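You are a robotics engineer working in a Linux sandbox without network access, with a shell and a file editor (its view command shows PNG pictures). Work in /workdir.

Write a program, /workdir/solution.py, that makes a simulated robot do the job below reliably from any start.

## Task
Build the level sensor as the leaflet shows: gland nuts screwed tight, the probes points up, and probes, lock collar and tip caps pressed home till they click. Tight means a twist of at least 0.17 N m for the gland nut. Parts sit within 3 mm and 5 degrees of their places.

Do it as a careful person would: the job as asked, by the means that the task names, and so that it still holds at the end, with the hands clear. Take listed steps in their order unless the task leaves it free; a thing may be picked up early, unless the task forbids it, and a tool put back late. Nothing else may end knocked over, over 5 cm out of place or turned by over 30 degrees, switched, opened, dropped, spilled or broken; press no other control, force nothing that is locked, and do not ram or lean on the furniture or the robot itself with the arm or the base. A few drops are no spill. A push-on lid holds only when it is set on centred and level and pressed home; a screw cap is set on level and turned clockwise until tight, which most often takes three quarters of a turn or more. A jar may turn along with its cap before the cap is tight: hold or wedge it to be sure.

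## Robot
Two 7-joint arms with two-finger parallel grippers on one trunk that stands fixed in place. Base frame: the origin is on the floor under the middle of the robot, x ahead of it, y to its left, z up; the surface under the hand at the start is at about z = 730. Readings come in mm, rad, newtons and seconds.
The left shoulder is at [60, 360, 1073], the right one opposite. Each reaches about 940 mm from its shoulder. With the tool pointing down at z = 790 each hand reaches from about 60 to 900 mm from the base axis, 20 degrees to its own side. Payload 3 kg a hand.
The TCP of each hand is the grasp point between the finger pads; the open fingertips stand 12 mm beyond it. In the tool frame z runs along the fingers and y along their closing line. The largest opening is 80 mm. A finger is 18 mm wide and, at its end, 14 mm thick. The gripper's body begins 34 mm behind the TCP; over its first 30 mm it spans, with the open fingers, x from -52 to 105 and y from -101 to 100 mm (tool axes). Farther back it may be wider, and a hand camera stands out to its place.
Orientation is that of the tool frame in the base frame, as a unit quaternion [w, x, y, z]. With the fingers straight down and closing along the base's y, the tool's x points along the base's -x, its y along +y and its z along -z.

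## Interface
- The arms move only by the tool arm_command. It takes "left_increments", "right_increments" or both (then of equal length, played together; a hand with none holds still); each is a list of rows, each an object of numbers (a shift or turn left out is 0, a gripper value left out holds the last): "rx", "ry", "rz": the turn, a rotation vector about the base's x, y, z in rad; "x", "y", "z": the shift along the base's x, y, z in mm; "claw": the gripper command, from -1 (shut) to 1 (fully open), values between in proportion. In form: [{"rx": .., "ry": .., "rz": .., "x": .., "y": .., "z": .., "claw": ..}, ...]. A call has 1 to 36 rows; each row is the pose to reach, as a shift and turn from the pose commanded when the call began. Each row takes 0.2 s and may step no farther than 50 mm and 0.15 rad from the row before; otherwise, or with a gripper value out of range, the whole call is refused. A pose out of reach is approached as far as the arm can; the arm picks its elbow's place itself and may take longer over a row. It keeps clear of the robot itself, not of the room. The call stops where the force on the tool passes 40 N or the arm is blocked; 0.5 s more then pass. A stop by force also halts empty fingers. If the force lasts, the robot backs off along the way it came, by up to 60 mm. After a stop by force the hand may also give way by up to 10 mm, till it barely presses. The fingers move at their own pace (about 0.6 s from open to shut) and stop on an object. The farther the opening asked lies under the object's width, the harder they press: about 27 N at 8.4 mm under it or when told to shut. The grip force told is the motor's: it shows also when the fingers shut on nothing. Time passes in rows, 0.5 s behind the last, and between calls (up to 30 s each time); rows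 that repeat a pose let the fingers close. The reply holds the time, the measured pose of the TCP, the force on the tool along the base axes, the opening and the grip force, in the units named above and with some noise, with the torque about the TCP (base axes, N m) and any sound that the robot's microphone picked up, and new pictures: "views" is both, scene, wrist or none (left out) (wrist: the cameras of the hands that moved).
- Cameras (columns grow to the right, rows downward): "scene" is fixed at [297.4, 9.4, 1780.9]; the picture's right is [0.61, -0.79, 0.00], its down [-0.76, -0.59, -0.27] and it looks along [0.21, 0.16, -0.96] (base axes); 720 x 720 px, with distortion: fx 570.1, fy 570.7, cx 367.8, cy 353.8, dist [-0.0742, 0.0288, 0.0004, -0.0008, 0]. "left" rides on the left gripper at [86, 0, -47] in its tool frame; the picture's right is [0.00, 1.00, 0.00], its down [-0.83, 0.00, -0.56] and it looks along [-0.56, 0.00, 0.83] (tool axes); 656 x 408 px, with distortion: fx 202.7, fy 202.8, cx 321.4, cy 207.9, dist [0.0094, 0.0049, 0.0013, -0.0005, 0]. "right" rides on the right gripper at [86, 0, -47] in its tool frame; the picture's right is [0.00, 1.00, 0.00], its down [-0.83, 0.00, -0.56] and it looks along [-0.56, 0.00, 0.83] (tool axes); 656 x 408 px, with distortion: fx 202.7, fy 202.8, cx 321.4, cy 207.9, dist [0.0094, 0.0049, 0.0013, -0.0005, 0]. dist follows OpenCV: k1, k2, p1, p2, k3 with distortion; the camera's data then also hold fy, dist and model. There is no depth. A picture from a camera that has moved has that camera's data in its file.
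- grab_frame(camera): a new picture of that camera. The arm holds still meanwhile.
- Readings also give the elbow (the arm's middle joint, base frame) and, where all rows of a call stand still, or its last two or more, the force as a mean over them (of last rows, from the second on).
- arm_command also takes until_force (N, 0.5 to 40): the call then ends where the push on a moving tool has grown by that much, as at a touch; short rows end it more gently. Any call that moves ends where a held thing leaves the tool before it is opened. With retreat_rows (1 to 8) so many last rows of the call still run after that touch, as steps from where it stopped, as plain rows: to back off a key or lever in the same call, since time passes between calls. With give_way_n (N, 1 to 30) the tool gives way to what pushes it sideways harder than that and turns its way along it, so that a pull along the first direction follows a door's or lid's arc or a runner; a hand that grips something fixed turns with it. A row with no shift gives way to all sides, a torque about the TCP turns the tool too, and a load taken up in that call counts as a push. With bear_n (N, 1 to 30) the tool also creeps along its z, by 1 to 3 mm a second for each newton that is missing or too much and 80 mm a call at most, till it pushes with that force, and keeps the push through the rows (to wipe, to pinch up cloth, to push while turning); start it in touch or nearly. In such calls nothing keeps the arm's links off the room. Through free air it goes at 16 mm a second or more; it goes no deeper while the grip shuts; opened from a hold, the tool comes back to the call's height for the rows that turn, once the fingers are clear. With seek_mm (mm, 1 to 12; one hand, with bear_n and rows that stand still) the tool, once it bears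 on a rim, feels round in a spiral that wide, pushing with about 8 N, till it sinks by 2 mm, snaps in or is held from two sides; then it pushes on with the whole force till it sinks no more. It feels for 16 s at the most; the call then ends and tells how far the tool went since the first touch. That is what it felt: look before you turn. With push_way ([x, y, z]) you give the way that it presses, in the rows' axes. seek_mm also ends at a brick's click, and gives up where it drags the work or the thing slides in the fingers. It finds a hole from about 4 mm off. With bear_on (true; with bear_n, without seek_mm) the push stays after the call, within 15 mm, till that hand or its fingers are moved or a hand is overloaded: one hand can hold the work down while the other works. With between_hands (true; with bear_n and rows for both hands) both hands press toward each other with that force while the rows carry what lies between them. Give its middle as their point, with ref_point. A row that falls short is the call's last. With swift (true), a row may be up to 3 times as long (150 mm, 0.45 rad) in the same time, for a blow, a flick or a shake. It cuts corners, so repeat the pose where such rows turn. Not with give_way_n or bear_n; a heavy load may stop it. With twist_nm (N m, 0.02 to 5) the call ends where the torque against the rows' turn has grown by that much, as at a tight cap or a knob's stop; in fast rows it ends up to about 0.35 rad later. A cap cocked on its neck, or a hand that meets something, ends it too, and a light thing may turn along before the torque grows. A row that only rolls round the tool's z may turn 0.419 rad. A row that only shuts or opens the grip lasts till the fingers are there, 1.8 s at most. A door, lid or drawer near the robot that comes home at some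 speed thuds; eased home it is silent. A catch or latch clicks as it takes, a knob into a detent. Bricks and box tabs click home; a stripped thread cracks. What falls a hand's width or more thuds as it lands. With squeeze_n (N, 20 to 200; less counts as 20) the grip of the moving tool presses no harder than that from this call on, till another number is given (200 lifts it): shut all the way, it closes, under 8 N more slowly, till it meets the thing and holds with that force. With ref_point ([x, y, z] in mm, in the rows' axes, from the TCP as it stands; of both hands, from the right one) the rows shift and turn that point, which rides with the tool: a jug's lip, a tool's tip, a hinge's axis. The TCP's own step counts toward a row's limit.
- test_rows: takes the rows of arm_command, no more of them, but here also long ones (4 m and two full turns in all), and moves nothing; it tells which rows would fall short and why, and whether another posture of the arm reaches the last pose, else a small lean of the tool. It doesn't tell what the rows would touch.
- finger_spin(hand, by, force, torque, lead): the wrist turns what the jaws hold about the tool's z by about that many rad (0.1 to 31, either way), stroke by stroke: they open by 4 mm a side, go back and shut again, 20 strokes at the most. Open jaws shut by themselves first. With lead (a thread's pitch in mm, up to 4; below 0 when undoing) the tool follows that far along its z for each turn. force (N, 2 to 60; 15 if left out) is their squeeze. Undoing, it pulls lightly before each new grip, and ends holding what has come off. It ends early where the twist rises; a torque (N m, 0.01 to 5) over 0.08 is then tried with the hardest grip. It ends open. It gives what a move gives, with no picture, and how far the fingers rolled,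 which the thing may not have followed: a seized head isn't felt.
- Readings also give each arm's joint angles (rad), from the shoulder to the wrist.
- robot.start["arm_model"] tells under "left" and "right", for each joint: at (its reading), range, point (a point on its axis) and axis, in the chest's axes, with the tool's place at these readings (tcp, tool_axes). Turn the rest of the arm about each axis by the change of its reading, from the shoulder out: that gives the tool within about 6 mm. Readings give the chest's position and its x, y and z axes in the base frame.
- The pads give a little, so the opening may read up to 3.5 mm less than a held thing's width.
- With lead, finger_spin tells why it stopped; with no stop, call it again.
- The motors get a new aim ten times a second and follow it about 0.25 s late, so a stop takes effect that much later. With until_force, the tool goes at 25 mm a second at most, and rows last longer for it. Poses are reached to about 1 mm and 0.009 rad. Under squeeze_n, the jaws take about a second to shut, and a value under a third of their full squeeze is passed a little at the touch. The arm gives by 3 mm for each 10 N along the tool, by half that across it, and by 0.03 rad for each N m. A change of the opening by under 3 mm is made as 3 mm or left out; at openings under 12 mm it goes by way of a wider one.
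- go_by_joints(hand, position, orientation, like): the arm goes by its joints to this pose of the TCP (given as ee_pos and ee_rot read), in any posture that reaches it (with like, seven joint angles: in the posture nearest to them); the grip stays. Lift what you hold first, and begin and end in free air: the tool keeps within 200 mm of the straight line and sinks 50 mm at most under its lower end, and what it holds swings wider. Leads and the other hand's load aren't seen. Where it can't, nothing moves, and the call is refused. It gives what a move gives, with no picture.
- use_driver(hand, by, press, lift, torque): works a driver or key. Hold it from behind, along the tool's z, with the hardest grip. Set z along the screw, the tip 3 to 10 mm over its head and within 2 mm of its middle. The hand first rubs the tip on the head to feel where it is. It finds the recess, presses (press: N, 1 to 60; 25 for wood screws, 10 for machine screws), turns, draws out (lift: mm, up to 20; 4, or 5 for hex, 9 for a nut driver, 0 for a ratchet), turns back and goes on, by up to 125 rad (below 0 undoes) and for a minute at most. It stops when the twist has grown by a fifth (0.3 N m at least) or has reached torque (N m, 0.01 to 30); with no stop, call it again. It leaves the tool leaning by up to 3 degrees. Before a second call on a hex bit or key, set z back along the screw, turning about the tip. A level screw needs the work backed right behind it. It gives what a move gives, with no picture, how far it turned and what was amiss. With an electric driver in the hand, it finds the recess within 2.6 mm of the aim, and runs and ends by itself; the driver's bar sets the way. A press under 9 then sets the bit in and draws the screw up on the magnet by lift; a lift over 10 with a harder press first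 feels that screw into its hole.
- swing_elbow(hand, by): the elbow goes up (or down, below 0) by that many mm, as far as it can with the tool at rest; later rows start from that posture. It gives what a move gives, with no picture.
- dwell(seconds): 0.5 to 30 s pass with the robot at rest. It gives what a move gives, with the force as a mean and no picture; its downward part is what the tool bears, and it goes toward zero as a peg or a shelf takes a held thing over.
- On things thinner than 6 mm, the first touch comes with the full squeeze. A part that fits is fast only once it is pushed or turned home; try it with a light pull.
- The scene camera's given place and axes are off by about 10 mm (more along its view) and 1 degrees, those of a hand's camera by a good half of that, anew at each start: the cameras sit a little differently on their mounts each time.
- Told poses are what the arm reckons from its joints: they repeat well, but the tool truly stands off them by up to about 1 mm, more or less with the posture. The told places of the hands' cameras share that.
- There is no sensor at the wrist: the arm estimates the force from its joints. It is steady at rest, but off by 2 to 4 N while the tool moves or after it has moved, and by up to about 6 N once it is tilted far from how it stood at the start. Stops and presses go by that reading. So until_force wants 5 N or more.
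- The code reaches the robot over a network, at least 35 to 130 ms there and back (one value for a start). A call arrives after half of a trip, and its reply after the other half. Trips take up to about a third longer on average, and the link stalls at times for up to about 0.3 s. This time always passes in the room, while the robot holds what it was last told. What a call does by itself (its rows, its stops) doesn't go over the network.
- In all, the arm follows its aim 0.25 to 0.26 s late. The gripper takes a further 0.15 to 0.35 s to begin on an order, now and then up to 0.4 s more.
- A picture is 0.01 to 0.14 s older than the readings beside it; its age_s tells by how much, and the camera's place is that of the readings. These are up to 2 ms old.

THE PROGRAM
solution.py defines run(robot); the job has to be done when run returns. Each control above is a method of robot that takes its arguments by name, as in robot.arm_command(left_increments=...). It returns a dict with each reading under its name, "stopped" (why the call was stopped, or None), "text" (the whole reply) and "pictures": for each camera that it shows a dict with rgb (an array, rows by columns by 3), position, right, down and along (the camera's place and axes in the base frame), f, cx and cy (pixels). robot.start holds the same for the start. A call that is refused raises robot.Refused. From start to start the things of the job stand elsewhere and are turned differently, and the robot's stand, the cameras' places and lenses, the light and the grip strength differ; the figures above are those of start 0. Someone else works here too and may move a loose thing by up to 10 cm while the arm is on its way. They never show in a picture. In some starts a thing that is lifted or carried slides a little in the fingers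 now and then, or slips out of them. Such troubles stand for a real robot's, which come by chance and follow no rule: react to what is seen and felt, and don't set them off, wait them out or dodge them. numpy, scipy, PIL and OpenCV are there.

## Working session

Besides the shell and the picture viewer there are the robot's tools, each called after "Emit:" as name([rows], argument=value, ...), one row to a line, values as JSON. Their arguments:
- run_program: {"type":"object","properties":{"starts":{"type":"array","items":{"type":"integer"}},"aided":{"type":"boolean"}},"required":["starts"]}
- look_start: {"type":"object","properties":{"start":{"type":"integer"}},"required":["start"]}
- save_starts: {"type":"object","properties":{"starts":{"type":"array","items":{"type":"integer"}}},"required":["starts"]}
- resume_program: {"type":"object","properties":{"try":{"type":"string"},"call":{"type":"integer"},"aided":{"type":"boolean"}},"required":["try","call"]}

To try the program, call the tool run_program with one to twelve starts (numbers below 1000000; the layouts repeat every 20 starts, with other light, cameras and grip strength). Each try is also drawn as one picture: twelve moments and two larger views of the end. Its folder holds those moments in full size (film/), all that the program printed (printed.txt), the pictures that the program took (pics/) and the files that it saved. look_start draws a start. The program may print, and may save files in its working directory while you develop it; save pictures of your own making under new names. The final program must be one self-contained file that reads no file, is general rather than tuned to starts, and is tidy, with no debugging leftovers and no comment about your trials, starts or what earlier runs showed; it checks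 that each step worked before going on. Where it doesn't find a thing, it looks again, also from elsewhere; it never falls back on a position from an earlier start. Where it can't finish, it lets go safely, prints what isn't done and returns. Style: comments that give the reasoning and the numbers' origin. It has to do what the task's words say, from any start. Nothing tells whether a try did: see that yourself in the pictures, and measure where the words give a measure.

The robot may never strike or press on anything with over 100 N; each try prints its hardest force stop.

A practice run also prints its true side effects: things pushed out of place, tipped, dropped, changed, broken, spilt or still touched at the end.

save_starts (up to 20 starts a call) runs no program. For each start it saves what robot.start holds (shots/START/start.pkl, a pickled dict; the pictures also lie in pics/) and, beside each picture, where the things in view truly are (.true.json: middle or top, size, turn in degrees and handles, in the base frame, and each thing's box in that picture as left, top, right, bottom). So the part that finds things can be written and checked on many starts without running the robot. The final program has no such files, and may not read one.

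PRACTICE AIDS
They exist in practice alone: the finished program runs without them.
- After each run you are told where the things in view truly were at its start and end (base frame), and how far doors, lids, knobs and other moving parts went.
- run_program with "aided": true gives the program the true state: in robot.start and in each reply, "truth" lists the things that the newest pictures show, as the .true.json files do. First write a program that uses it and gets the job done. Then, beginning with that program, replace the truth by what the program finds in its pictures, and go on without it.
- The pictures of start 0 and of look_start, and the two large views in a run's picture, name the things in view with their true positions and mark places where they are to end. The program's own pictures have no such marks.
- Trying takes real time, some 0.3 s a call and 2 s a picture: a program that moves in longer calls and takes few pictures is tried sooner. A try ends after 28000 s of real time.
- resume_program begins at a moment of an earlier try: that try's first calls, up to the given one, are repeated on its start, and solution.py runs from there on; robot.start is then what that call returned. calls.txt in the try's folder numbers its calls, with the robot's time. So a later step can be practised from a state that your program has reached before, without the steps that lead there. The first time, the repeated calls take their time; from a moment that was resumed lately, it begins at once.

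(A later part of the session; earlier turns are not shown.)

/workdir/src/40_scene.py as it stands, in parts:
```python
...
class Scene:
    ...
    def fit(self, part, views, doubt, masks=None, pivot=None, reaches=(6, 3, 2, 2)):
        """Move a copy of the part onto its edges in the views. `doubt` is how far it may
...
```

Emit:
run_program(starts=[20,21,22,24,26,27,28,30,31,32,35,36], aided=true)

```text
start 20: the program ran to its end; ended at 3058 s after 2202 calls; force stops 0; side effects: none; picture: runs/018_start20/film.png
truly, at the start (base frame, mm): sensor head middle [614.0, 274.0, 762.0], turned -13.0 degrees; flange gasket middle [491.0, 619.0, 753.0], turned -92.0 degrees; mounting plate middle [563.0, 617.0, 753.0], turned -92.0 degrees; yellow sleeve middle [645.0, -40.0, 800.0], turned -90.0 degrees; red sleeve middle [645.0, -95.0, 800.0], turned -90.0 degrees; green sleeve middle [645.0, 15.0, 800.0], turned -90.0 degrees; spacer bar middle [575.0, 35.0, 755.0], turned -90.0 degrees; gland nut middle [528.0, 70.0, 748.0], turned 132.0 degrees; ground probe middle [640.0, 699.0, 842.0], turned -92.0 degrees; tip cap middle [483.0, -65.0, 750.0], turned -90.0 degrees; gland nut middle [728.0, 63.0, 739.0], turned -113.0 degrees; ground probe middle [639.0, 649.0, 842.0], turned -92.0 degrees; tip cap middle [473.0, -143.0, 736.0], turned -89.0 degrees; gland nut middle [702.0, -39.0, 742.0], turned -87.0 degrees; ground probe middle [637.0, 599.0, 842.0], turned -92.0 degrees; tip cap middle [612.0, -118.0, 745.0], turned 35.0 degrees
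truly, at the end (base frame, mm): sensor head middle [484.0, 189.0, 762.0], turned 0.0 degrees; flange gasket middle [475.0, 189.0, 776.0], turned 1.0 degrees; mounting plate middle [475.0, 189.0, 780.0], turned 0.0 degrees; yellow sleeve middle [429.0, 190.0, 862.0], turned -58.0 degrees; red sleeve middle [475.0, 190.0, 862.0], turned -39.0 degrees; green sleeve middle [521.0, 190.0, 862.0], turned -41.0 degrees; spacer bar middle [475.0, 190.0, 927.0], turned 0.0 degrees; gland nut middle [429.0, 189.0, 792.0], turned 150.0 degrees; ground probe middle [429.0, 189.0, 866.0], turned 167.0 degrees; tip cap middle [521.0, 190.0, 960.0], turned -40.0 degrees; gland nut middle [521.0, 190.0, 792.0], turned -34.0 degrees; tip cap middle [429.0, 189.0, 960.0], turned 53.0 degrees; gland nut middle [475.0, 189.0, 792.0], turned 12.0 degrees; ground probe middle [521.0, 190.0, 865.0], turned -152.0 degrees; tip cap middle [475.0, 189.0, 960.0], turned -133.0 degrees; lock collar middle [475.0, 189.0, 938.0], turned 80.0 degrees
Trying again: the gland nut is no longer where it was.
Trying again: the gland nut is not where it was.
Trying again: the green sleeve slipped out of the fingers.
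Trying again: the green sleeve slipped out of the fingers.
Trying again: the lock collar slipped out of the fingers.
Trying again: the lock collar in the middle did not click.
Trying again: the lock collar in the middle did not click.
Trying again: the tip cap slipped out of the fingers.
Trying again: the tip cap is not where it was.
Trying again: the tip cap is not where it was.
Trying again: the tip cap is not where it was.
Trying again: the tip cap is not where it was.
Trying again: the tip cap is not where it was.
Trying again: the tip cap is not where it was.
Trying again: the tip cap is not where it was.
Trying again: the tip cap is not where it was.
Trying again: the tip cap is not where it was.
Trying again: the tip cap is not where it was.
Trying again: the tip cap is not where it was.
Trying again: the tip cap is not where it was.
Trying again: the tip cap is not where it was.
Trying again: the tip cap is not where it was.
Trying again: the tip cap is not where it was.
Trying again: the tip cap is not where it was.
The level sensor is built.

start 21: the program ran to its end; ended at 1633 s after 1032 calls; force stops 0; side effects: none; picture: runs/018_start21/film.png
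truly, at the start (base frame, mm): sensor head middle [709.0, 312.0, 762.0], turned 134.0 degrees; flange gasket middle [543.0, 615.0, 753.0], turned -90.0 degrees; mounting plate middle [615.0, 615.0, 753.0], turned -90.0 degrees; yellow sleeve middle [695.0, -40.0, 800.0], turned -90.0 degrees; red sleeve middle [695.0, -95.0, 800.0], turned -90.0 degrees; green sleeve middle [695.0, 15.0, 800.0], turned -90.0 degrees; spacer bar middle [625.0, 35.0, 755.0], turned -90.0 degrees; gland nut middle [478.0, 83.0, 748.0], turned 16.0 degrees; ground probe middle [689.0, 700.0, 842.0], turned -90.0 degrees; tip cap middle [576.0, -28.0, 745.0], turned 7.0 degrees; gland nut middle [714.0, 60.0, 748.0], turned 98.0 degrees; ground probe middle [689.0, 650.0, 842.0], turned -90.0 degrees; tip cap middle [731.0, -141.0, 736.0], turned -96.0 degrees; gland nut middle [639.0, -145.0, 742.0], turned -180.0 degrees; ground probe middle [689.0, 600.0, 842.0], turned -90.0 degrees; tip cap middle [452.0, -82.0, 736.0], turned 124.0 degrees
truly, at the end (base frame, mm): sensor head middle [511.0, 190.0, 762.0], turned 179.0 degrees; flange gasket middle [520.0, 189.0, 776.0], turned -1.0 degrees; mounting plate middle [520.0, 190.0, 780.0], turned -1.0 degrees; yellow sleeve middle [566.0, 188.0, 862.0], turned -91.0 degrees; red sleeve middle [520.0, 190.0, 862.0], turned -14.0 degrees; green sleeve middle [474.0, 191.0, 862.0], turned -72.0 degrees; spacer bar middle [520.0, 190.0, 927.0], turned -2.0 degrees; gland nut middle [474.0, 191.0, 792.0], turned -22.0 degrees; ground probe middle [566.0, 188.0, 866.0], turned -167.0 degrees; tip cap middle [474.0, 191.0, 960.0], turned 100.0 degrees; gland nut middle [520.0, 190.0, 792.0], turned 88.0 degrees; tip cap middle [566.0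, 189.0, 960.0], turned 18.0 degrees; gland nut middle [566.0, 189.0, 792.0], turned -138.0 degrees; tip cap middle [520.0, 190.0, 960.0], turned -157.0 degrees; lock collar middle [520.0, 190.0, 938.0], turned 37.0 degrees
Trying again: the lock collar in the middle did not click.
Trying again: the lock collar in the middle did not click.
The level sensor is built.

start 22: the program ran to its end; ended at 1568 s after 955 calls; force stops 0; side effects: none; picture: runs/018_start22/film.png
truly, at the start (base frame, mm): sensor head middle [574.0, 221.0, 762.0], turned 107.0 degrees; flange gasket middle [493.0, 565.0, 753.0], turned -90.0 degrees; mounting plate middle [565.0, 565.0, 753.0], turned -90.0 degrees; yellow sleeve middle [645.0, -90.0, 800.0], turned -90.0 degrees; red sleeve middle [645.0, -145.0, 800.0], turned -90.0 degrees; green sleeve middle [645.0, -35.0, 800.0], turned -90.0 degrees; spacer bar middle [575.0, -15.0, 755.0], turned -90.0 degrees; gland nut middle [657.0, 35.0, 748.0], turned 75.0 degrees; ground probe middle [639.0, 650.0, 842.0], turned -90.0 degrees; tip cap middle [527.0, -118.0, 745.0], turned -25.0 degrees; gland nut middle [491.0, 16.0, 748.0], turned -109.0 degrees; ground probe middle [639.0, 600.0, 842.0], turned -90.0 degrees; tip cap middle [521.0, -188.0, 740.0], turned -84.0 degrees; gland nut middle [700.0, -146.0, 742.0], turned 94.0 degrees; ground probe middle [639.0, 550.0, 842.0], turned -90.0 degrees; tip cap middle [465.0, -65.0, 745.0], turned 7.0 degrees
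truly, at the end (base frame, mm): sensor head middle [459.0, 183.0, 762.0], turned -179.0 degrees; flange gasket middle [468.0, 183.0, 776.0], turned 1.0 degrees; mounting plate middle [468.0, 183.0, 780.0], turned 1.0 degrees; yellow sleeve middle [515.0, 183.0, 862.0], turned -39.0 degrees; red sleeve middle [469.0, 183.0, 862.0], turned -101.0 degrees; green sleeve middle [422.0, 183.0, 862.0], turned -12.0 degrees; spacer bar middle [469.0, 183.0, 927.0], turned 0.0 degrees; gland nut middle [515.0, 184.0, 792.0], turned -154.0 degrees; ground probe middle [515.0, 183.0, 865.0], turned -130.0 degrees; tip cap middle [469.0, 183.0, 960.0], turned -61.0 degrees; gland nut middle [423.0, 182.0, 792.0], turned -132.0 degrees; tip cap middle [515.0, 184.0, 960.0], turned -8.0 degrees; gland nut middle [469.0, 183.0, 792.0], turned -109.0 degrees; tip cap middle [423.0, 182.0, 960.0], turned -27.0 degrees; lock collar middle [469.0, 183.0, 938.0], turned -47.0 degrees; rod board middle [555.0, 565.0, 751.0], turned -90.0 degrees
Trying again: the gland nut is not where it was.
Trying again: the gland nut was hard to get at.
The level sensor is built.

start 24: the program ran to its end; ended at 1993 s after 1219 calls; force stops 1, the hardest at 40 N; side effects: none; picture: runs/018_start24/film.png
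truly, at the start (base frame, mm): sensor head middle [625.0, 45.0, 762.0], turned 172.0 degrees; flange gasket middle [493.0, 415.0, 753.0], turned -90.0 degrees; mounting plate middle [565.0, 415.0, 753.0], turned -90.0 degrees; yellow sleeve middle [645.0, -240.0, 800.0], turned -90.0 degrees; red sleeve middle [645.0, -295.0, 800.0], turned -90.0 degrees; green sleeve middle [645.0, -185.0, 800.0], turned -90.0 degrees; spacer bar middle [575.0, -165.0, 755.0], turned -90.0 degrees; gland nut middle [521.0, -56.0, 739.0], turned -13.0 degrees; ground probe middle [639.0, 500.0, 842.0], turned -90.0 degrees; tip cap middle [512.0, -260.0, 745.0], turned -56.0 degrees; gland nut middle [416.0, -162.0, 744.0], turned 76.0 degrees; ground probe middle [639.0, 450.0, 842.0], turned -90.0 degrees; tip cap middle [430.0, -249.0, 745.0], turned -107.0 degrees; gland nut middle [586.0, -311.0, 748.0], turned -85.0 degrees; ground probe middle [639.0, 400.0, 842.0], turned -90.0 degrees; tip cap middle [628.0, -343.0, 736.0], turned -87.0 degrees
truly, at the end (base frame, mm): sensor head middle [462.0, 126.0, 762.0], turned -180.0 degrees; mounting plate middle [472.0, 126.0, 780.0], turned 1.0 degrees; yellow sleeve middle [518.0, 127.0, 862.0], turned -20.0 degrees; red sleeve middle [472.0, 127.0, 862.0], turned 2.0 degrees; green sleeve middle [426.0, 126.0, 862.0], turned -73.0 degrees; spacer bar middle [472.0, 127.0, 927.0], turned 0.0 degrees; gland nut middle [426.0, 126.0, 792.0], turned -19.0 degrees; tip cap middle [426.0, 126.0, 960.0], turned 140.0 degrees; gland nut middle [472.0, 126.0, 792.0], turned -165.0 degrees; tip cap middle [518.0, 127.0, 960.0], turned -45.0 degrees; gland nut middle [518.0, 127.0, 792.0], turned -87.0 degrees; ground probe middle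 [518.0, 127.0, 865.0], turned 77.0 degrees; tip cap middle [472.0, 126.0, 960.0], turned 3.0 degrees; lock collar middle [472.0, 126.0, 938.0], turned 10.0 degrees
Trying again: the probe slipped out of the fingers.
Trying again: the probe on the outer stud did not click.
Trying again: the probe on the outer stud did not click.
Trying again: the probe on the outer stud did not click.
Trying again: the left arm found no way to where it has to go.
Trying again: the probe is not where it was.
Trying again: the right arm was stopped: stopped in row 1 (right hand): the force on the tool passed its limit at 40 N (the readings are from after the stop); the commanded pose is now the measured one.
The level sensor is built.

start 26: the program ran to its end; ended at 2370 s after 1301 calls; force stops 2, the hardest at 40 N; side effects: none; picture: runs/018_start26/film.png
truly, at the start (base frame, mm): sensor head middle [410.0, 139.0, 762.0], turned 84.0 degrees; flange gasket middle [393.0, 465.0, 753.0], turned -90.0 degrees; mounting plate middle [465.0, 465.0, 753.0], turned -90.0 degrees; yellow sleeve middle [545.0, -190.0, 800.0], turned -90.0 degrees; red sleeve middle [545.0, -245.0, 800.0], turned -90.0 degrees; green sleeve middle [545.0, -135.0, 800.0], turned -90.0 degrees; spacer bar middle [475.0, -115.0, 755.0], turned -90.0 degrees; gland nut middle [637.0, -41.0, 739.0], turned 3.0 degrees; ground probe middle [540.0, 550.0, 842.0], turned -90.0 degrees; tip cap middle [363.0, -220.0, 745.0], turned -149.0 degrees; gland nut middle [307.0, -91.0, 739.0], turned 115.0 degrees; ground probe middle [539.0, 500.0, 842.0], turned -90.0 degrees; tip cap middle [480.0, -269.0, 745.0], turned 59.0 degrees; gland nut middle [328.0, -252.0, 748.0], turned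 -90.0 degrees; ground probe middle [540.0, 450.0, 842.0], turned -90.0 degrees; tip cap middle [514.0, -157.0, 745.0], turned 95.0 degrees
truly, at the end (base frame, mm): sensor head middle [430.0, 101.0, 762.0], turned -2.0 degrees; mounting plate middle [420.0, 101.0, 780.0], turned -2.0 degrees; yellow sleeve middle [545.0, -190.0, 800.0], turned -90.0 degrees; red sleeve middle [545.0, -245.0, 800.0], turned -90.0 degrees; green sleeve middle [545.0, -135.0, 800.0], turned -90.0 degrees; spacer bar middle [475.0, -115.0, 755.0], turned -90.0 degrees; gland nut middle [421.0, 101.0, 792.0], turned 66.0 degrees; ground probe middle [796.0, -179.0, 732.0], turned -60.0 degrees; tip cap middle [365.0, -224.0, 745.0], turned -61.0 degrees; gland nut middle [467.0, 100.0, 792.0], turned 15.0 degrees; ground probe middle [421.0, 100.0, 866.0], turned -174.0 degrees; tip cap middle [481.0, -270.0, 745.0], turned -31.0 degrees; gland nut middle [375.0, 103.0, 792.0], turned -114.0 degrees; ground probe middle [495.0, 238.0, 732.0], turned -6.0 degrees; tip cap middle [517.0, -157.0, 745.0], turned 2.0 degrees; lock collar middle [503.0, -215.0, 744.0], turned -56.0 degrees
Trying again: the probe on the outer stud did not go in.
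Trying again: the probe on the outer stud did not go in.
Trying again: the probe on the outer stud stuck on its way.
Trying again: the left arm was stopped: stopped in row 12 (left hand): the arm was blocked (forearm on something outside); the commanded pose is now the measured one.
Trying again: the left arm was stopped: stopped in row 12 (left hand): the arm was blocked (forearm on something outside); the commanded pose is now the measured one.
Trying again: the left arm was stopped: stopped in row 12 (left hand): the arm was blocked (forearm on something outside); the commanded pose is now the measured one.
Trying again: the left arm was stopped: stopped in row 14 (left hand): the arm was blocked (hand on something outside); the commanded pose is now the measured one.
Trying again: the left arm was stopped: stopped in row 12 (left hand): the arm was blocked (forearm on something outside); the commanded pose is now the measured one.
Trying again: the left arm was stopped: stopped in row 12 (left hand): the arm was blocked (forearm on something outside); the commanded pose is now the measured one.
Trying again: the left arm was stopped: stopped in row 13 (left hand): the arm was blocked (forearm on something outside); the commanded pose is now the measured one.
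Trying again: the left arm was stopped: stopped in row 3 (left hand): the force on the tool passed its limit at 40 N (the readings are from after the stop); the commanded pose is now the measured one.
Trying again: the left arm was stopped: stopped in row 17 (left hand): the force on the tool passed its limit at 40 N (the readings are from after the stop); the commanded pose is now the measured one.
Trying again: the left arm found no way to where it has to go.
Trying again: the probe on the outer stud stuck on its way.
Trying again: the probe on the outer stud stuck on its way.
Trying again: the probe on the outer stud did not click.
Trying again: the probe on the outer stud did not go in.
Trying again: the probe on the outer stud did not go in.
Not done: probe on the outer stud; yellow sleeve on the outer stud; red sleeve in the middle; green sleeve at the cable gland; spacer bar; lock collar in the middle; tip cap at the cable gland; tip cap in the middle; tip cap on the outer stud; a click fit that was heard to come loose.

start 27: the program ran to its end; ended at 1412 s after 826 calls; force stops 0; side effects: none; picture: runs/018_start27/film.png
truly, at the start (base frame, mm): sensor head middle [510.0, 305.0, 762.0], turned 70.0 degrees; flange gasket middle [393.0, 565.0, 753.0], turned -90.0 degrees; mounting plate middle [465.0, 565.0, 753.0], turned -90.0 degrees; yellow sleeve middle [545.0, -90.0, 800.0], turned -90.0 degrees; red sleeve middle [545.0, -145.0, 800.0], turned -90.0 degrees; green sleeve middle [545.0, -35.0, 800.0], turned -90.0 degrees; spacer bar middle [475.0, -15.0, 755.0], turned -90.0 degrees; gland nut middle [313.0, -38.0, 739.0], turned -74.0 degrees; ground probe middle [540.0, 650.0, 842.0], turned -90.0 degrees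; tip cap middle [354.0, -90.0, 745.0], turned -95.0 degrees; gland nut middle [624.0, -5.0, 739.0], turned -14.0 degrees; ground probe middle [539.0, 600.0, 842.0], turned -90.0 degrees; tip cap middle [507.0, -167.0, 745.0], turned 19.0 degrees; gland nut middle [344.0, -160.0, 748.0], turned 103.0 degrees; ground probe middle [540.0, 550.0, 842.0], turned -90.0 degrees; tip cap middle [574.0, -148.0, 745.0], turned -175.0 degrees
truly, at the end (base frame, mm): sensor head middle [426.0, 215.0, 762.0], turned 0.0 degrees; flange gasket middle [416.0, 215.0, 776.0], turned 1.0 degrees; mounting plate middle [416.0, 215.0, 780.0], turned 0.0 degrees; yellow sleeve middle [370.0, 215.0, 862.0], turned -62.0 degrees; red sleeve middle [416.0, 215.0, 862.0], turned -50.0 degrees; green sleeve middle [462.0, 215.0, 862.0], turned -51.0 degrees; spacer bar middle [416.0, 215.0, 927.0], turned 0.0 degrees; gland nut middle [462.0, 215.0, 792.0], turned -101.0 degrees; ground probe middle [370.0, 215.0, 865.0], turned -161.0 degrees; tip cap middle [462.0, 215.0, 960.0], turned -18.0 degrees; gland nut middle [416.0, 215.0, 792.0], turned 49.0 degrees; tip cap middle [416.0, 215.0, 960.0], turned -58.0 degrees; gland nut middle [370.0, 215.0, 792.0], turned 154.0 degrees; ground probe middle [462.0, 215.0, 865.0], turned -150.0 degrees; tip cap middle [370.0, 215.0, 960.0], turned 162.0 degrees; lock collar middle [416.0, 215.0, 938.0], turned 121.0 degrees
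The level sensor is built.

start 28: the program ran to its end; ended at 2064 s after 1355 calls; force stops 0; side effects: none; picture: runs/018_start28/film.png
truly, at the start (base frame, mm): sensor head middle [704.0, 289.0, 762.0], turned -144.0 degrees; flange gasket middle [593.0, 565.0, 753.0], turned -90.0 degrees; mounting plate middle [665.0, 565.0, 753.0], turned -90.0 degrees; yellow sleeve middle [745.0, -90.0, 800.0], turned -90.0 degrees; red sleeve middle [745.0, -145.0, 800.0], turned -90.0 degrees; green sleeve middle [745.0, -35.0, 800.0], turned -90.0 degrees; spacer bar middle [675.0, -15.0, 755.0], turned -90.0 degrees; gland nut middle [562.0, 82.0, 743.0], turned 33.0 degrees; ground probe middle [739.0, 650.0, 842.0], turned -90.0 degrees; tip cap middle [557.0, -82.0, 745.0], turned -140.0 degrees; gland nut middle [623.0, 94.0, 739.0], turned -60.0 degrees; ground probe middle [739.0, 600.0, 842.0], turned -90.0 degrees; tip cap middle [628.0, -37.0, 745.0], turned 119.0 degrees; gland nut middle [514.0, -45.0, 743.0], turned -162.0 degrees; ground probe middle [739.0, 550.0, 842.0], turned -90.0 degrees; tip cap middle [806.0, -52.0, 736.0], turned 6.0 degrees
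truly, at the end (base frame, mm): sensor head middle [552.0, 199.0, 762.0], turned 179.0 degrees; flange gasket middle [562.0, 198.0, 776.0], turned -1.0 degrees; mounting plate middle [561.0, 199.0, 780.0], turned -2.0 degrees; yellow sleeve middle [609.0, 198.0, 862.0], turned -107.0 degrees; red sleeve middle [653.0, 91.0, 736.0], turned -104.0 degrees; green sleeve middle [745.0, -35.0, 800.0], turned -90.0 degrees; spacer bar middle [675.0, -15.0, 755.0], turned -90.0 degrees; gland nut middle [562.0, 199.0, 792.0], turned 69.0 degrees; ground probe middle [562.0, 199.0, 865.0], turned -161.0 degrees; tip cap middle [557.0, -82.0, 745.0], turned -140.0 degrees; gland nut middle [516.0, 200.0, 792.0], turned -89.0 degrees; ground probe middle [516.0, 200.0, 865.0], turned -151.0 degrees; tip cap middle [628.0, -37.0, 745.0], turned 119.0 degrees; gland nut middle [608.0, 198.0, 792.0], turned -30.0 degrees; ground probe middle [609.0, 198.0, 865.0], turned 162.0 degrees; tip cap middle [806.0, -52.0, 736.0], turned 6.0 degrees
Trying again: the probe at the cable gland did not go in.
Trying again: the probe at the cable gland did not go in.
Trying again: the probe at the cable gland did not go in.
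Trying again: the probe on the outer stud stuck on its way.
Trying again: the probe on the outer stud stuck on its way.
Trying again: the probe on the outer stud stuck on its way.
Trying again: the red sleeve slipped out of the fingers.
Trying again: the left arm found no way to where it has to go.
Trying again: the left arm found no way to where it has to go.
Trying again: the left arm found no way to where it has to go.
Trying again: the left arm found no way to where it has to go.
Trying again: the left arm found no way to where it has to go.
Trying again: the left arm found no way to where it has to go.
Trying again: the left arm found no way to where it has to go.
Trying again: the left arm found no way to where it has to go.
Trying again: the left arm found no way to where it has to go.
Trying again: the left arm found no way to where it has to go.
Trying again: the left arm found no way to where it has to go.
Trying again: the left arm found no way to where it has to go.
Trying again: the left arm found no way to where it has to go.
Trying again: the left arm found no way to where it has to go.
Trying again: the left arm found no way to where it has to go.
Trying again: the left arm found no way to where it has to go.
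Trying again: the left arm found no way to where it has to go.
Trying again: the left arm found no way to where it has to go.
Trying again: the left arm found no way to where it has to go.
Not done: red sleeve in the middle; green sleeve at the cable gland; spacer bar; lock collar in the middle; tip cap at the cable gland; tip cap in the middle; tip cap on the outer stud; a click fit that was heard to come loose.

start 30: the program ran to its end; ended at 2020 s after 1206 calls; force stops 4, the hardest at 58 N; side effects: none; picture: runs/018_start30/film.png
truly, at the start (base frame, mm): sensor head middle [565.0, 301.0, 762.0], turned 53.0 degrees; flange gasket middle [449.0, 565.0, 753.0], turned -90.0 degrees; mounting plate middle [521.0, 565.0, 753.0], turned -90.0 degrees; yellow sleeve middle [595.0, -90.0, 800.0], turned -90.0 degrees; red sleeve middle [595.0, -145.0, 800.0], turned -90.0 degrees; green sleeve middle [595.0, -35.0, 800.0], turned -90.0 degrees; spacer bar middle [525.0, -15.0, 755.0], turned -90.0 degrees; gland nut middle [463.0, 80.0, 744.0], turned 96.0 degrees; ground probe middle [595.0, 649.0, 842.0], turned -90.0 degrees; tip cap middle [627.0, -109.0, 745.0], turned 32.0 degrees; gland nut middle [418.0, 88.0, 739.0], turned -177.0 degrees; ground probe middle [595.0, 599.0, 842.0], turned -90.0 degrees; tip cap middle [481.0, -66.0, 745.0], turned -159.0 degrees; ground probe middle [595.0, 549.0, 842.0], turned -90.0 degrees; tip cap middle [548.0, -179.0, 745.0], turned -165.0 degrees; lock collar middle [515.0, -84.0, 744.0], turned -25.0 degrees
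truly, at the end (base frame, mm): sensor head middle [344.0, 138.0, 762.0], turned -39.0 degrees; mounting plate middle [336.0, 144.0, 780.0], turned -39.0 degrees; yellow sleeve middle [596.0, -91.0, 800.0], turned -89.0 degrees; red sleeve middle [596.0, -146.0, 800.0], turned -89.0 degrees; green sleeve middle [595.0, -36.0, 800.0], turned -89.0 degrees; spacer bar middle [525.0, -16.0, 755.0], turned -90.0 degrees; gland nut middle [336.0, 144.0, 792.0], turned 92.0 degrees; ground probe middle [406.0, 206.0, 732.0], turned -138.0 degrees; tip cap middle [629.0, -108.0, 745.0], turned 73.0 degrees; gland nut middle [372.0, 115.0, 792.0], turned 95.0 degrees; ground probe middle [336.0, 144.0, 866.0], turned -176.0 degrees; tip cap middle [482.0, -68.0, 745.0], turned -7.0 degrees; gland nut middle [301.0, 173.0, 792.0], turned -60.0 degrees; ground probe middle [373.0, 116.0, 865.0], turned -171.0 degrees; tip cap middle [547.0, -180.0, 745.0], turned 165.0 degrees; lock collar middle [516.0, -86.0, 744.0], turned -24.0 degrees
Trying again: the probe on the outer stud did not go in.
Trying again: the probe on the outer stud did not go in.
Trying again: the probe on the outer stud stuck on its way.
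Trying again: the left arm was stopped: stopped in row 34 (left hand): the force on the tool passed its limit at 40 N (the readings are from after the stop); the commanded pose is now the measured one.
Trying again: the left arm was stopped: stopped in row 3 (left hand): the force on the tool passed its limit at 46 N (the readings are from after the stop); the commanded pose is now the measured one.
Trying again: the left arm was stopped: stopped in row 3 (left hand): the force on the tool passed its limit at 42 N (the readings are from after the stop); the commanded pose is now the measured one.
Trying again: the probe slipped out of the fingers.
Trying again: the left arm was stopped: stopped in row 7 (left hand): the force on the tool passed its limit at 58 N (the readings are from after the stop); the commanded pose is now the measured one.
Trying again: the sensor head was not where it had been.
Trying again: the fingers shut to 0.0 mm, which is not the probe.
Trying again: the right arm found no way to where it has to go.
Trying again: the probe was hard to get at.
Trying again: the left arm was stopped: stopped in row 12 (left hand): the arm was blocked (forearm on something outside); the commanded pose is now the measured one.
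Trying again: the left arm was stopped: stopped in row 12 (left hand): the arm was blocked (forearm on something outside); the commanded pose is now the measured one.
Trying again: the probe was hard to get at.
Trying again: the left arm was stopped: stopped in row 12 (left hand): the arm was blocked (forearm on something outside); the commanded pose is now the measured one.
Trying again: the probe was hard to get at.
Trying again: the left arm was stopped: stopped in row 14 (left hand): the arm was blocked (forearm on something outside); the commanded pose is now the measured one.
Trying again: the sensor head was not where it had been.
Not done: probe on the outer stud; yellow sleeve on the outer stud; red sleeve in the middle; green sleeve at the cable gland; spacer bar; lock collar in the middle; tip cap at the cable gland; tip cap in the middle; tip cap on the outer stud.

start 31: the program ran to its end; ended at 1414 s after 836 calls; force stops 0; side effects: none; picture: runs/018_start31/film.png
truly, at the start (base frame, mm): sensor head middle [639.0, 162.0, 762.0], turned -38.0 degrees; flange gasket middle [493.0, 515.0, 753.0], turned -90.0 degrees; mounting plate middle [565.0, 515.0, 753.0], turned -90.0 degrees; yellow sleeve middle [645.0, -140.0, 800.0], turned -90.0 degrees; red sleeve middle [645.0, -195.0, 800.0], turned -90.0 degrees; green sleeve middle [645.0, -85.0, 800.0], turned -90.0 degrees; spacer bar middle [575.0, -65.0, 755.0], turned -90.0 degrees; gland nut middle [506.0, -7.0, 748.0], turned -38.0 degrees; ground probe middle [639.0, 600.0, 842.0], turned -90.0 degrees; tip cap middle [535.0, -153.0, 745.0], turned -30.0 degrees; gland nut middle [446.0, -34.0, 748.0], turned 112.0 degrees; ground probe middle [639.0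, 550.0, 842.0], turned -90.0 degrees; tip cap middle [384.0, -176.0, 736.0], turned 162.0 degrees; gland nut middle [695.0, -161.0, 744.0], turned -21.0 degrees; ground probe middle [639.0, 500.0, 842.0], turned -90.0 degrees; tip cap middle [622.0, -252.0, 736.0], turned 153.0 degrees
truly, at the end (base frame, mm): sensor head middle [480.0, 175.0, 762.0], turned 0.0 degrees; flange gasket middle [470.0, 175.0, 776.0], turned 1.0 degrees; mounting plate middle [470.0, 175.0, 780.0], turned 0.0 degrees; yellow sleeve middle [425.0, 175.0, 862.0], turned -21.0 degrees; red sleeve middle [471.0, 175.0, 862.0], turned -32.0 degrees; green sleeve middle [517.0, 175.0, 862.0], turned -42.0 degrees; spacer bar middle [471.0, 175.0, 927.0], turned 0.0 degrees; gland nut middle [517.0, 175.0, 792.0], turned -6.0 degrees; ground probe middle [425.0, 175.0, 865.0], turned -150.0 degrees; tip cap middle [517.0, 175.0, 960.0], turned -67.0 degrees; gland nut middle [471.0, 175.0, 792.0], turned 153.0 degrees; tip cap middle [471.0, 175.0, 960.0], turned -89.0 degrees; gland nut middle [425.0, 175.0, 792.0], turned -147.0 degrees; ground probe middle [517.0, 175.0, 865.0], turned -150.0 degrees; tip cap middle [425.0, 175.0, 960.0], turned -97.0 degrees; lock collar middle [471.0, 175.0, 938.0], turned 10.0 degrees
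The level sensor is built.

start 32: the program ran to its end; ended at 1627 s after 1067 calls; force stops 1, the hardest at 40 N; side effects: none; picture: runs/018_start32/film.png
truly, at the start (base frame, mm): sensor head middle [571.0, 372.0, 762.0], turned -57.0 degrees; flange gasket middle [443.0, 615.0, 753.0], turned -90.0 degrees; mounting plate middle [515.0, 615.0, 753.0], turned -90.0 degrees; yellow sleeve middle [595.0, -40.0, 800.0], turned -90.0 degrees; red sleeve middle [595.0, -95.0, 800.0], turned -90.0 degrees; green sleeve middle [595.0, 15.0, 800.0], turned -90.0 degrees; spacer bar middle [525.0, 35.0, 755.0], turned -90.0 degrees; gland nut middle [402.0, 129.0, 744.0], turned 145.0 degrees; ground probe middle [589.0, 700.0, 842.0], turned -90.0 degrees; tip cap middle [496.0, -47.0, 745.0], turned -15.0 degrees; gland nut middle [452.0, 143.0, 739.0], turned -135.0 degrees; ground probe middle [589.0, 650.0, 842.0], turned -90.0 degrees; tip cap middle [387.0, -57.0, 745.0], turned -30.0 degrees; gland nut middle [644.0, -125.0, 744.0], turned -166.0 degrees; ground probe middle [590.0, 600.0, 842.0], turned -90.0 degrees; tip cap middle [645.0, -76.0, 736.0], turned 24.0 degrees
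truly, at the end (base frame, mm): sensor head middle [427.0, 245.0, 762.0], turned -1.0 degrees; flange gasket middle [417.0, 245.0, 776.0], turned -1.0 degrees; mounting plate middle [417.0, 245.0, 780.0], turned 0.0 degrees; yellow sleeve middle [595.0, -40.0, 800.0], turned -90.0 degrees; red sleeve middle [595.0, -95.0, 800.0], turned -90.0 degrees; green sleeve middle [595.0, 15.0, 800.0], turned -90.0 degrees; spacer bar middle [525.0, 35.0, 755.0], turned -90.0 degrees; gland nut middle [417.0, 245.0, 792.0], turned 164.0 degrees; ground probe middle [590.0, 700.0, 842.0], turned -90.0 degrees; tip cap middle [496.0, -47.0, 745.0], turned -15.0 degrees; gland nut middle [463.0, 244.0, 792.0], turned -127.0 degrees; ground probe middle [590.0, 650.0, 842.0], turned -90.0 degrees; tip cap middle [387.0, -57.0, 745.0], turned -30.0 degrees; gland nut middle [1066.0, -187.0, 742.0], turned -5.0 degrees; ground probe middle [590.0, 600.0, 842.0], turned -90.0 degrees; tip cap middle [645.0, -76.0, 736.0], turned 24.0 degrees
Trying again: the left arm was stopped: stopped in row 1 (left hand): the force on the tool passed its limit at 40 N (the readings are from after the stop); the commanded pose is now the measured one.
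Trying again: the gasket slipped out of the fingers.
Trying again: the gland nut slipped out of the fingers.
Trying again: a gland nut is nowhere to be seen.
Trying again: a gland nut is nowhere to be seen.
Trying again: a gland nut is nowhere to be seen.
Trying again: a gland nut is nowhere to be seen.
Not done: gland nut on the outer stud; probe at the cable gland; probe in the middle; probe on the outer stud; yellow sleeve on the outer stud; red sleeve in the middle; green sleeve at the cable gland; spacer bar; lock collar in the middle; tip cap at the cable gland; tip cap in the middle; tip cap on the outer stud.

start 35: the program ran to its end; ended at 2757 s after 1979 calls; force stops 0; side effects: none; picture: runs/018_start35/film.png
truly, at the start (base frame, mm): sensor head middle [648.0, 229.0, 762.0], turned 40.0 degrees; flange gasket middle [543.0, 465.0, 753.0], turned -90.0 degrees; mounting plate middle [615.0, 465.0, 753.0], turned -90.0 degrees; yellow sleeve middle [695.0, -190.0, 800.0], turned -90.0 degrees; red sleeve middle [695.0, -245.0, 800.0], turned -90.0 degrees; green sleeve middle [695.0, -135.0, 800.0], turned -90.0 degrees; spacer bar middle [625.0, -115.0, 755.0], turned -90.0 degrees; gland nut middle [456.0, -41.0, 739.0], turned 98.0 degrees; ground probe middle [689.0, 550.0, 842.0], turned -90.0 degrees; tip cap middle [589.0, -217.0, 745.0], turned 17.0 degrees; gland nut middle [734.0, -134.0, 748.0], turned 23.0 degrees; ground probe middle [689.0, 500.0, 842.0], turned -90.0 degrees; tip cap middle [753.0, -208.0, 736.0], turned 13.0 degrees; gland nut middle [491.0, -173.0, 748.0], turned -15.0 degrees; ground probe middle [689.0, 450.0, 842.0], turned -90.0 degrees; tip cap middle [622.0, -235.0, 745.0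], turned -56.0 degrees
truly, at the end (base frame, mm): sensor head middle [531.0, 139.0, 762.0], turned 1.0 degrees; flange gasket middle [520.0, 139.0, 776.0], turned 1.0 degrees; mounting plate middle [522.0, 138.0, 780.0], turned 1.0 degrees; yellow sleeve middle [475.0, 138.0, 862.0], turned -20.0 degrees; red sleeve middle [521.0, 139.0, 862.0], turned -109.0 degrees; green sleeve middle [568.0, 139.0, 862.0], turned -80.0 degrees; spacer bar middle [522.0, 139.0, 927.0], turned 1.0 degrees; gland nut middle [567.0, 139.0, 792.0], turned 11.0 degrees; ground probe middle [475.0, 138.0, 865.0], turned -145.0 degrees; tip cap middle [567.0, 139.0, 960.0], turned 11.0 degrees; gland nut middle [475.0, 138.0, 792.0], turned 123.0 degrees; ground probe middle [521.0, 139.0, 865.0], turned -150.0 degrees; tip cap middle [753.0, -208.0, 736.0], turned 13.0 degrees; gland nut middle [521.0, 139.0, 792.0], turned -36.0 degrees; ground probe middle [567.0, 139.0, 865.0], turned -131.0 degrees; tip cap middle [621.0, -242.0, 745.0], turned -16.0 degrees
Trying again: the mounting plate slipped out of the fingers.
Trying again: the gland nut was hard to get at.
Trying again: the probe on the outer stud did not click.
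Trying again: the sensor head was not where it had been.
Trying again: the tip cap slipped out of the fingers.
Trying again: the tip cap is not where it was.
Trying again: the tip cap is not where it was.
Trying again: the tip cap is not where it was.
Trying again: the tip cap is not where it was.
Trying again: the tip cap is not where it was.
Trying again: the tip cap is not where it was.
Trying again: the tip cap is not where it was.
Trying again: the tip cap is not where it was.
Trying again: the tip cap is not where it was.
Trying again: the tip cap is not where it was.
Trying again: the tip cap is not where it was.
Trying again: the tip cap is not where it was.
Trying again: the tip cap is not where it was.
Trying again: the tip cap is not where it was.
Trying again: the tip cap is not where it was.
Trying again: the tip cap is not where it was.
Trying again: the tip cap is not where it was.
Trying again: the tip cap is not where it was.
Trying again: the tip cap is not where it was.
Not done: tip cap in the middle; tip cap on the outer stud.

start 36: the program ran to its end; ended at 2535 s after 1645 calls; force stops 1, the hardest at 40 N; side effects: none; picture: runs/018_start36/film.png
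truly, at the start (base frame, mm): sensor head middle [655.0, 261.0, 762.0], turned 45.0 degrees; flange gasket middle [543.0, 515.0, 753.0], turned -90.0 degrees; mounting plate middle [615.0, 515.0, 753.0], turned -90.0 degrees; yellow sleeve middle [695.0, -140.0, 800.0], turned -90.0 degrees; red sleeve middle [695.0, -195.0, 800.0], turned -90.0 degrees; green sleeve middle [695.0, -85.0, 800.0], turned -90.0 degrees; spacer bar middle [625.0, -65.0, 755.0], turned -90.0 degrees; gland nut middle [558.0, -43.0, 748.0], turned 96.0 degrees; ground probe middle [689.0, 600.0, 842.0], turned -90.0 degrees; tip cap middle [541.0, -149.0, 745.0], turned 47.0 degrees; gland nut middle [719.0, -39.0, 748.0], turned -156.0 degrees; ground probe middle [689.0, 550.0, 842.0], turned -90.0 degrees; tip cap middle [527.0, -237.0, 736.0], turned -178.0 degrees; gland nut middle [727.0, -92.0, 748.0], turned 7.0 degrees; ground probe middle [689.0, 500.0, 842.0], turned -90.0 degrees; tip cap middle [624.0, -211.0, 745.0], turned 21.0 degrees
truly, at the end (base frame, mm): sensor head middle [537.0, 136.0, 762.0], turned 1.0 degrees; flange gasket middle [526.0, 136.0, 776.0], turned 1.0 degrees; mounting plate middle [528.0, 135.0, 780.0], turned 1.0 degrees; yellow sleeve middle [481.0, 135.0, 862.0], turned -49.0 degrees; red sleeve middle [527.0, 136.0, 862.0], turned -39.0 degrees; green sleeve middle [573.0, 136.0, 862.0], turned -83.0 degrees; spacer bar middle [527.0, 136.0, 927.0], turned -179.0 degrees; gland nut middle [573.0, 136.0, 792.0], turned 99.0 degrees; ground probe middle [481.0, 135.0, 866.0], turned -149.0 degrees; tip cap middle [573.0, 136.0, 960.0], turned -28.0 degrees; gland nut middle [527.0, 136.0, 792.0], turned 41.0 degrees; ground probe middle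 [527.0, 136.0, 865.0], turned -162.0 degrees; tip cap middle [476.0, -323.0, 736.0], turned -177.0 degrees; gland nut middle [481.0, 135.0, 792.0], turned 45.0 degrees; ground probe middle [573.0, 136.0, 866.0], turned -148.0 degrees; tip cap middle [658.0, -325.0, 736.0], turned 90.0 degrees
Trying again: the gland nut was hard to get at.
Trying again: the green sleeve slipped out of the fingers.
Trying again: the probe slipped out of the fingers.
Trying again: the probe in the middle did not click.
Trying again: the lock collar in the middle did not click.
Trying again: the lock collar in the middle did not click.
Trying again: the lock collar in the middle did not click.
Trying again: the lock collar in the middle did not click.
Trying again: the tip cap in the middle did not click.
Not done: tip cap in the middle; tip cap on the outer stud.
```

```bash
cd /workdir; cat > tmp/seg.sh <<'EOF'
#!/bin/bash
# seg.sh run from_pattern nlines [width]
grep -v 'fit(track)\|track True' runs/$1*/log.txt | grep -m1 -A${3:-40} -- "$2" | sed 's/stopped in row [0-9]* ([a-z]* hand): //; s/arm_command/cmd/' | cut -c1-${4:-170}
EOF
chmod +x tmp/seg.sh; tmp/seg.sh 018_start26 "== probe on the outer stud go 0" 110
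```

```text
1293.9 #476 == probe on the outer stud go 0 
1298.9 #480   look v076 left [562.2 543.4 958. ] -15 -0 q [-0.5  0.1  0.1  2.2 -0.   0.8 -0.6]
1302.2 #483   look v077 left [537.6 525.  958.1] -90 0 q [-0.5  0.   0.2  2.3 -0.   0.8 -1.9]
1305.4 #486   look v078 left [513.7 543.3 958.5] -165 0 q [-0.5 -0.   0.1  2.4  0.   0.7 -3.3]
1305.4 #486   best 0.55 probe [541.1 550.1 842.5] t2 err [1.1 0.1 0.5] truetilt 0
1305.4 #486   plan left probe 252 1
1305.4 #486   pick probe [541.1 550.1 842.5] t2 
1314.9 #492   look v079 left [539.3 550.  945. ] -20 -0 q [-0.4  0.1  0.1  2.3 -0.   0.7 -0.7]
1314.9 #492     fit(pick) 0.64 probe d [-0.7 -0.3  0. ] 
1319.1 #495   take probe [540.1 549.1 842.5] t1 left gap 3.4 stance [538.4 549.7 922.4] -20 -0 0 grip [ -4.    0.  179.4] up 1
1319.1 #495   offer 
1326.6 #500   look v080 left [373.5 120.  991.9] -98 1 q [ 0.1 -0.4  0.5  2.7  0.2  0.9 -1.2]
1326.6 #500   regard steady 0.84 z 0.00 free 0.00 dfoot [-0.3 -0.3 -0. ] dlean 0.0 err [-1.  -1.2 -0. ] truetilt 1
1330.8 #505     cmd 6 [374.9, 121.2, 980.4] [-0.7, -2.2, 1.6] 3.4 TOUCH  
1336.6 #510     cmd 6 [375.1, 119.4, 980.3] [-1.6, -1.8, 1.0] 3.4 TOUCH  
1341.9 #515     cmd 6 [376.0, 120.9, 980.4] [-0.6, -3.3, 2.8] 3.4 TOUCH  
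1347.1 #520     cmd 6 [377.0, 121.6, 980.3] [-0.7, -2.7, 2.6] 3.4 TOUCH  
1352.3 #525     cmd 6 [374.8, 123.1, 980.5] [-1.6, -2.0, 2.0] 3.4 TOUCH  
1357.6 #530     cmd 6 [373.4, 123.0, 980.4] [-0.9, -2.6, 1.3] 3.4 TOUCH  
1361.9 #534     cmd 6 [373.3, 121.1, 980.3] [-0.3, -1.1, 1.9] 3.4 TOUCH  
1367.1 #539     cmd 6 [373.9, 118.1, 980.2] [-0.2, -1.4, 1.6] 3.4 TOUCH  
1372.4 #544     cmd 6 [377.1, 118.4, 980.4] [-1.0, -0.9, 1.2] 3.4 TOUCH  
1376.7 #548     cmd 6 [378.2, 119.6, 980.2] [-0.3, -1.5, 0.4] 3.4 TOUCH  
1380.9 #552     cmd 6 [378.2, 121.8, 980.2] [-0.3, -2.0, 0.2] 3.4 TOUCH  
1386.3 #557     cmd 6 [377.4, 124.0, 980.1] [-0.6, -1.3, 1.2] 3.4 TOUCH  
1391.6 #562     cmd 6 [375.7, 124.3, 980.2] [-0.3, -1.4, 1.2] 3.4 TOUCH  
1396.9 #567     cmd 6 [372.9, 124.2, 980.0] [-0.7, -1.0, 1.6] 3.4 TOUCH  
1402.1 #572     cmd 6 [371.7, 123.4, 980.2] [-0.5, -2.1, 1.7] 3.4 TOUCH  
1407.3 #577     cmd 6 [371.6, 120.2, 980.3] [-0.1, -0.8, 0.5] 3.4 TOUCH  
1412.5 #582     cmd 6 [372.6, 118.5, 980.4] [-1.6, -2.2, 2.1] 3.4 TOUCH  
1415.6 #584 MISHAP in offer the probe on the outer stud did not go in
1415.6 #584 == probe on the outer stud go 1 
1415.6 #584   offer 
1418.5 #589   look v081 left [374.4 121.5 992.6] -98 2 q [ 0.2 -0.4  0.5  2.6  0.2  0.9 -1.2]
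1418.5 #589   regard steady 0.87 z 0.00 free 0.00 dfoot [ 0.1 -0.1  0. ] dlean -0.0 err [-1.4 -1.9 -0.3] truetilt 3
1422.7 #594     cmd 6 [374.4, 121.0, 980.2] [-1.8, -1.5, 0.9] 3.4 TOUCH  
1428.7 #599     cmd 6 [374.0, 119.3, 980.1] [-1.9, -1.1, 1.1] 3.4 TOUCH  
1434.1 #604     cmd 6 [376.1, 119.7, 980.1] [-2.2, -1.3, 2.0] 3.4 TOUCH  
1437.3 #607     cmd 6 [376.5, 121.5, 980.0] [-2.2, -0.6, 0.9] 3.4 TOUCH  
1442.6 #612     cmd 6 [375.8, 121.9, 980.2] [-2.0, -0.8, 0.9] 3.4 TOUCH  
1447.8 #617     cmd 6 [374.1, 121.8, 980.2] [-1.5, -0.5, 0.2] 3.4 TOUCH  
1453.1 #622     cmd 6 [373.6, 120.4, 980.1] [-0.9, -0.1, 1.0] 3.4 TOUCH  
1458.3 #627     cmd 6 [374.3, 117.5, 980.2] [-0.4, 0.1, 1.6] 3.4 TOUCH  
1463.6 #632     cmd 6 [376.3, 118.0, 980.0] [-1.3, -0.4, 1.5] 3.4 TOUCH  
1466.8 #635     cmd 6 [377.6, 120.2, 980.0] [0.2, -0.7, 3.3] 3.4 TOUCH  
1471.0 #639     cmd 6 [377.9, 121.8, 980.1] [-0.5, -1.2, 1.2] 3.4 TOUCH  
1476.2 #644     cmd 6 [376.9, 123.5, 980.0] [-1.5, -0.9, 2.1] 3.4 TOUCH  
1481.5 #649     cmd 6 [375.5, 124.9, 976.4] [0.1, -1.0, 0.8] 3.4 TOUCH  
1487.1 #654     cmd 6 [373.0, 123.9, 976.2] [0.3, -1.4, 1.9] 3.4 TOUCH  
1492.7 #659     cmd 6 [371.5, 122.3, 979.8] [-0.4, -1.5, 2.1] 3.4 TOUCH  
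1498.0 #664     cmd 6 [372.1, 120.5, 979.9] [0.2, -1.6, 0.6] 3.4 TOUCH  
1503.2 #669     cmd 6 [372.4, 119.2, 980.0] [-0.5, -0.6, 0.9] 3.4 TOUCH  
1506.1 #671 MISHAP in offer the probe on the outer stud did not go in
1506.1 #671 == probe on the outer stud go 2 
1506.1 #671   offer 
1509.1 #676   look v082 left [373.7 121.4 992.2] -98 1 q [ 0.2 -0.4  0.5  2.7  0.2  0.9 -1.2]
1509.1 #676   regard steady 0.86 z 0.00 free 0.00 dfoot [-0.2 -0.5 -0. ] dlean -0.0 err [-1.4 -3.8  0.3] truetilt 3
1513.3 #681     cmd 6 [374.3, 120.5, 979.8] [-0.2, -1.5, 1.3] 3.4 TOUCH  
1518.5 #685     cmd 6 [373.0, 118.4, 979.8] [0.2, -1.2, 1.7] 3.4 TOUCH  
1523.8 #690     cmd 6 [374.9, 120.2, 979.8] [-0.1, -2.2, 1.4] 3.4 TOUCH  
1529.0 #695     cmd 6 [375.1, 120.5, 979.9] [-1.5, -2.1, 0.6] 3.4 TOUCH  
1534.3 #700     cmd 6 [373.6, 122.6, 979.8] [0.1, -3.5, -0.1] 3.4 TOUCH  
1539.7 #705     cmd 6 [372.7, 121.7, 979.8] [-1.3, -3.5, 0.0] 3.4 TOUCH  
1545.0 #710     cmd 6 [372.6, 119.2, 979.9] [-1.9, -3.0, 0.6] 3.4 TOUCH  
1549.3 #714     cmd 6 [373.1, 117.3, 979.9] [-1.0, -1.9, 1.4] 3.4 TOUCH  
1552.5 #717     cmd 6 [375.0, 117.8, 979.8] [-1.5, -2.4, 1.9] 3.4 TOUCH  
1557.8 #722     cmd 6 [377.0, 119.2, 979.6] [-1.5, -2.9, 1.9] 3.4 TOUCH  
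1565.1 #727   click 
1565.1 #728     cmd 8 [377.6, 120.8, 961.5] [-0.6, -2.6, 0.4] 3.4 TOUCH  
1567.9 #729 MISHAP in click the probe on the outer stud stuck on its way
1567.9 #729 == probe on the outer stud go 3 
1567.9 #729   set_down 
1582.2 #735   release [523.7 285.9 789.9] 90 70
1582.2 #735 == probe on the outer stud go 4 
1591.1 #740   look v083 left [ 435.9  132.3 1018.9] 45 -0 q [-0.2 -0.3  0.7  2.5  0.3  0.9  1.1]
1594.4 #743   look v084 left [ 440.9  102.5 1019.1] -30 0 q [-0.  -0.2  0.6  2.4  0.2  0.9 -0.1]
1594.4 #743   found_in None clicks 2 0
1599.2 #747   look v085 left [548.5 205.2 847.3] -15 -0 q [-0.1  0.3  0.4  2.4 -0.3  0.5  0.2]
1606.7 #752   look v086 left [524.2 186.4 847.3] -90 0 q [-0.2  0.3  0.5  2.4 -0.3  0.5 -1. ]
1610.0 #755   look v087 left [500.8 204.9 848. ] -165 0 q [-0.5  0.3  0.7  2.5 -0.4  0.5 -2.2]
1610.0 #755   best 0.60 probe [523.6 215.  732. ] t90 err [-1.4  1.   0. ] truetilt 90
1616.2 #760   look v088 left [543.  120.2 816.6] -165 0 q [-0.2  0.5  0.6  2.2 -0.6  0.6 -2. ]
1624.5 #764     cmd 0 [600.3, 113.6, 808.7] [-0.7, -1.0, 0.3] 79.9 the arm was blocked (forearm on something outside); the commanded pose is now the measured one  
1627.4 #764 MISHAP in follow the left arm was stopped: the arm was blocked (forearm on something outside); the commanded pose is now the measured one
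1627.4 #764 == probe on the outer stud go 5 
1627.4 #764   found_in None clicks 2 0
1634.0 #769   look v089 left [548.2 214.9 822.3] 0 0 q [-0.   0.4  0.3  2.4 -0.2  0.5  0.5]
1642.1 #774   look v090 left [530.1 191.1 823.1] -75 -0 q [-0.1  0.4  0.4  2.4 -0.3  0.4 -0.7]
1645.4 #777   look v091 left [501.1 202.7 823.9] -150 0 q [-0.4  0.3  0.6  2.5 -0.5  0.4 -1.9]
1645.4 #777   best 0.58 probe [523.7 215.  732. ] t90 err [-1.3  1.   0. ] truetilt 90
1647.4 #780   look v092 left [541.6 124.9 815.5] -150 -0 q [-0.2  0.5  0.6  2.2 -0.6  0.5 -1.8]
1655.3 #784     cmd 0 [599.1, 111.9, 808.5] [0.2, -2.6, 0.8] 79.9 the arm was blocked (forearm on something outside); the commanded pose is now the measured one  
1658.2 #784 MISHAP in follow the left arm was stopped: the arm was blocked (forearm on something outside); the commanded pose is now the measured one
1658.2 #784 == probe on the outer stud go 6 
1658.2 #784   found_in None clicks 2 0
1664.8 #789   look v093 left [548.4 214.6 822.9] 0 0 q [-0.   0.4  0.3  2.4 -0.2  0.5  0.5]
1673.1 #794   look v094 left [530.3 190.1 823.3] -75 -0 q [-0.1  0.4  0.4  2.4 -0.3  0.5 -0.8]
1676.4 #797   look v095 left [501.8 203.3 823.6] -150 -0 q [-0.4  0.3  0.6  2.5 -0.5  0.4 -1.9]
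1676.4 #797   best 0.58 probe [523.7 214.9 732. ] t90 err [-1.3  0.9  0. ] truetilt 90
1678.3 #800   look v096 left [541.4 125.  815.5] -150 -0 q [-0.2  0.5  0.6  2.2 -0.5  0.5 -1.8]
1686.1 #804     cmd 0 [598.6, 111.3, 808.2] [-1.3, -1.4, -0.3] 79.9 the arm was blocked (forearm on something outside); the commanded pose is now the measured one  
1689.1 #804 MISHAP in follow the left arm was stopped: the arm was blocked (forearm on something outside); the commanded pose is now the measured one
1689.1 #804 == probe on the outer stud go 7 
1689.1 #804   found_in None clicks 2 0
1695.7 #809   look v097 left [548.3 214.9 823.4] 0 -0 q [-0.   0.4  0.3  2.4 -0.2  0.5  0.5]
1703.8 #814   look v098 left [530.1 190.2 822.9] -75 -0 q [-0.1  0.4  0.4  2.4 -0.3  0.4 -0.8]
1707.1 #817   look v099 left [502.  202.5 823.6] -150 0 q [-0.4  0.3  0.6  2.5 -0.5  0.4 -1.9]
1707.1 #817   best 0.58 probe [523.7 211.7 732. ] t90 err [-1.3 -2.3  0. ] truetilt 90
1710.7 #821   look v100 left [502.2 298.2 760.4] -150 0 q [-0.4  0.5  0.4  2.5 -0.7  0.3 -2. ]
1715.0 #825   look v101 left [541.7 243.3 754.2] -75 -0 q [ 0.   0.5  0.2  2.4 -0.3  0.3 -0.8]
1720.7 #829     cmd 0 [548.5, 41.4, 804.8] [-1.2, -0.7, 0.4] 79.9 the arm was blocked (hand on something outside); the commanded pose is now the measured one  
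```

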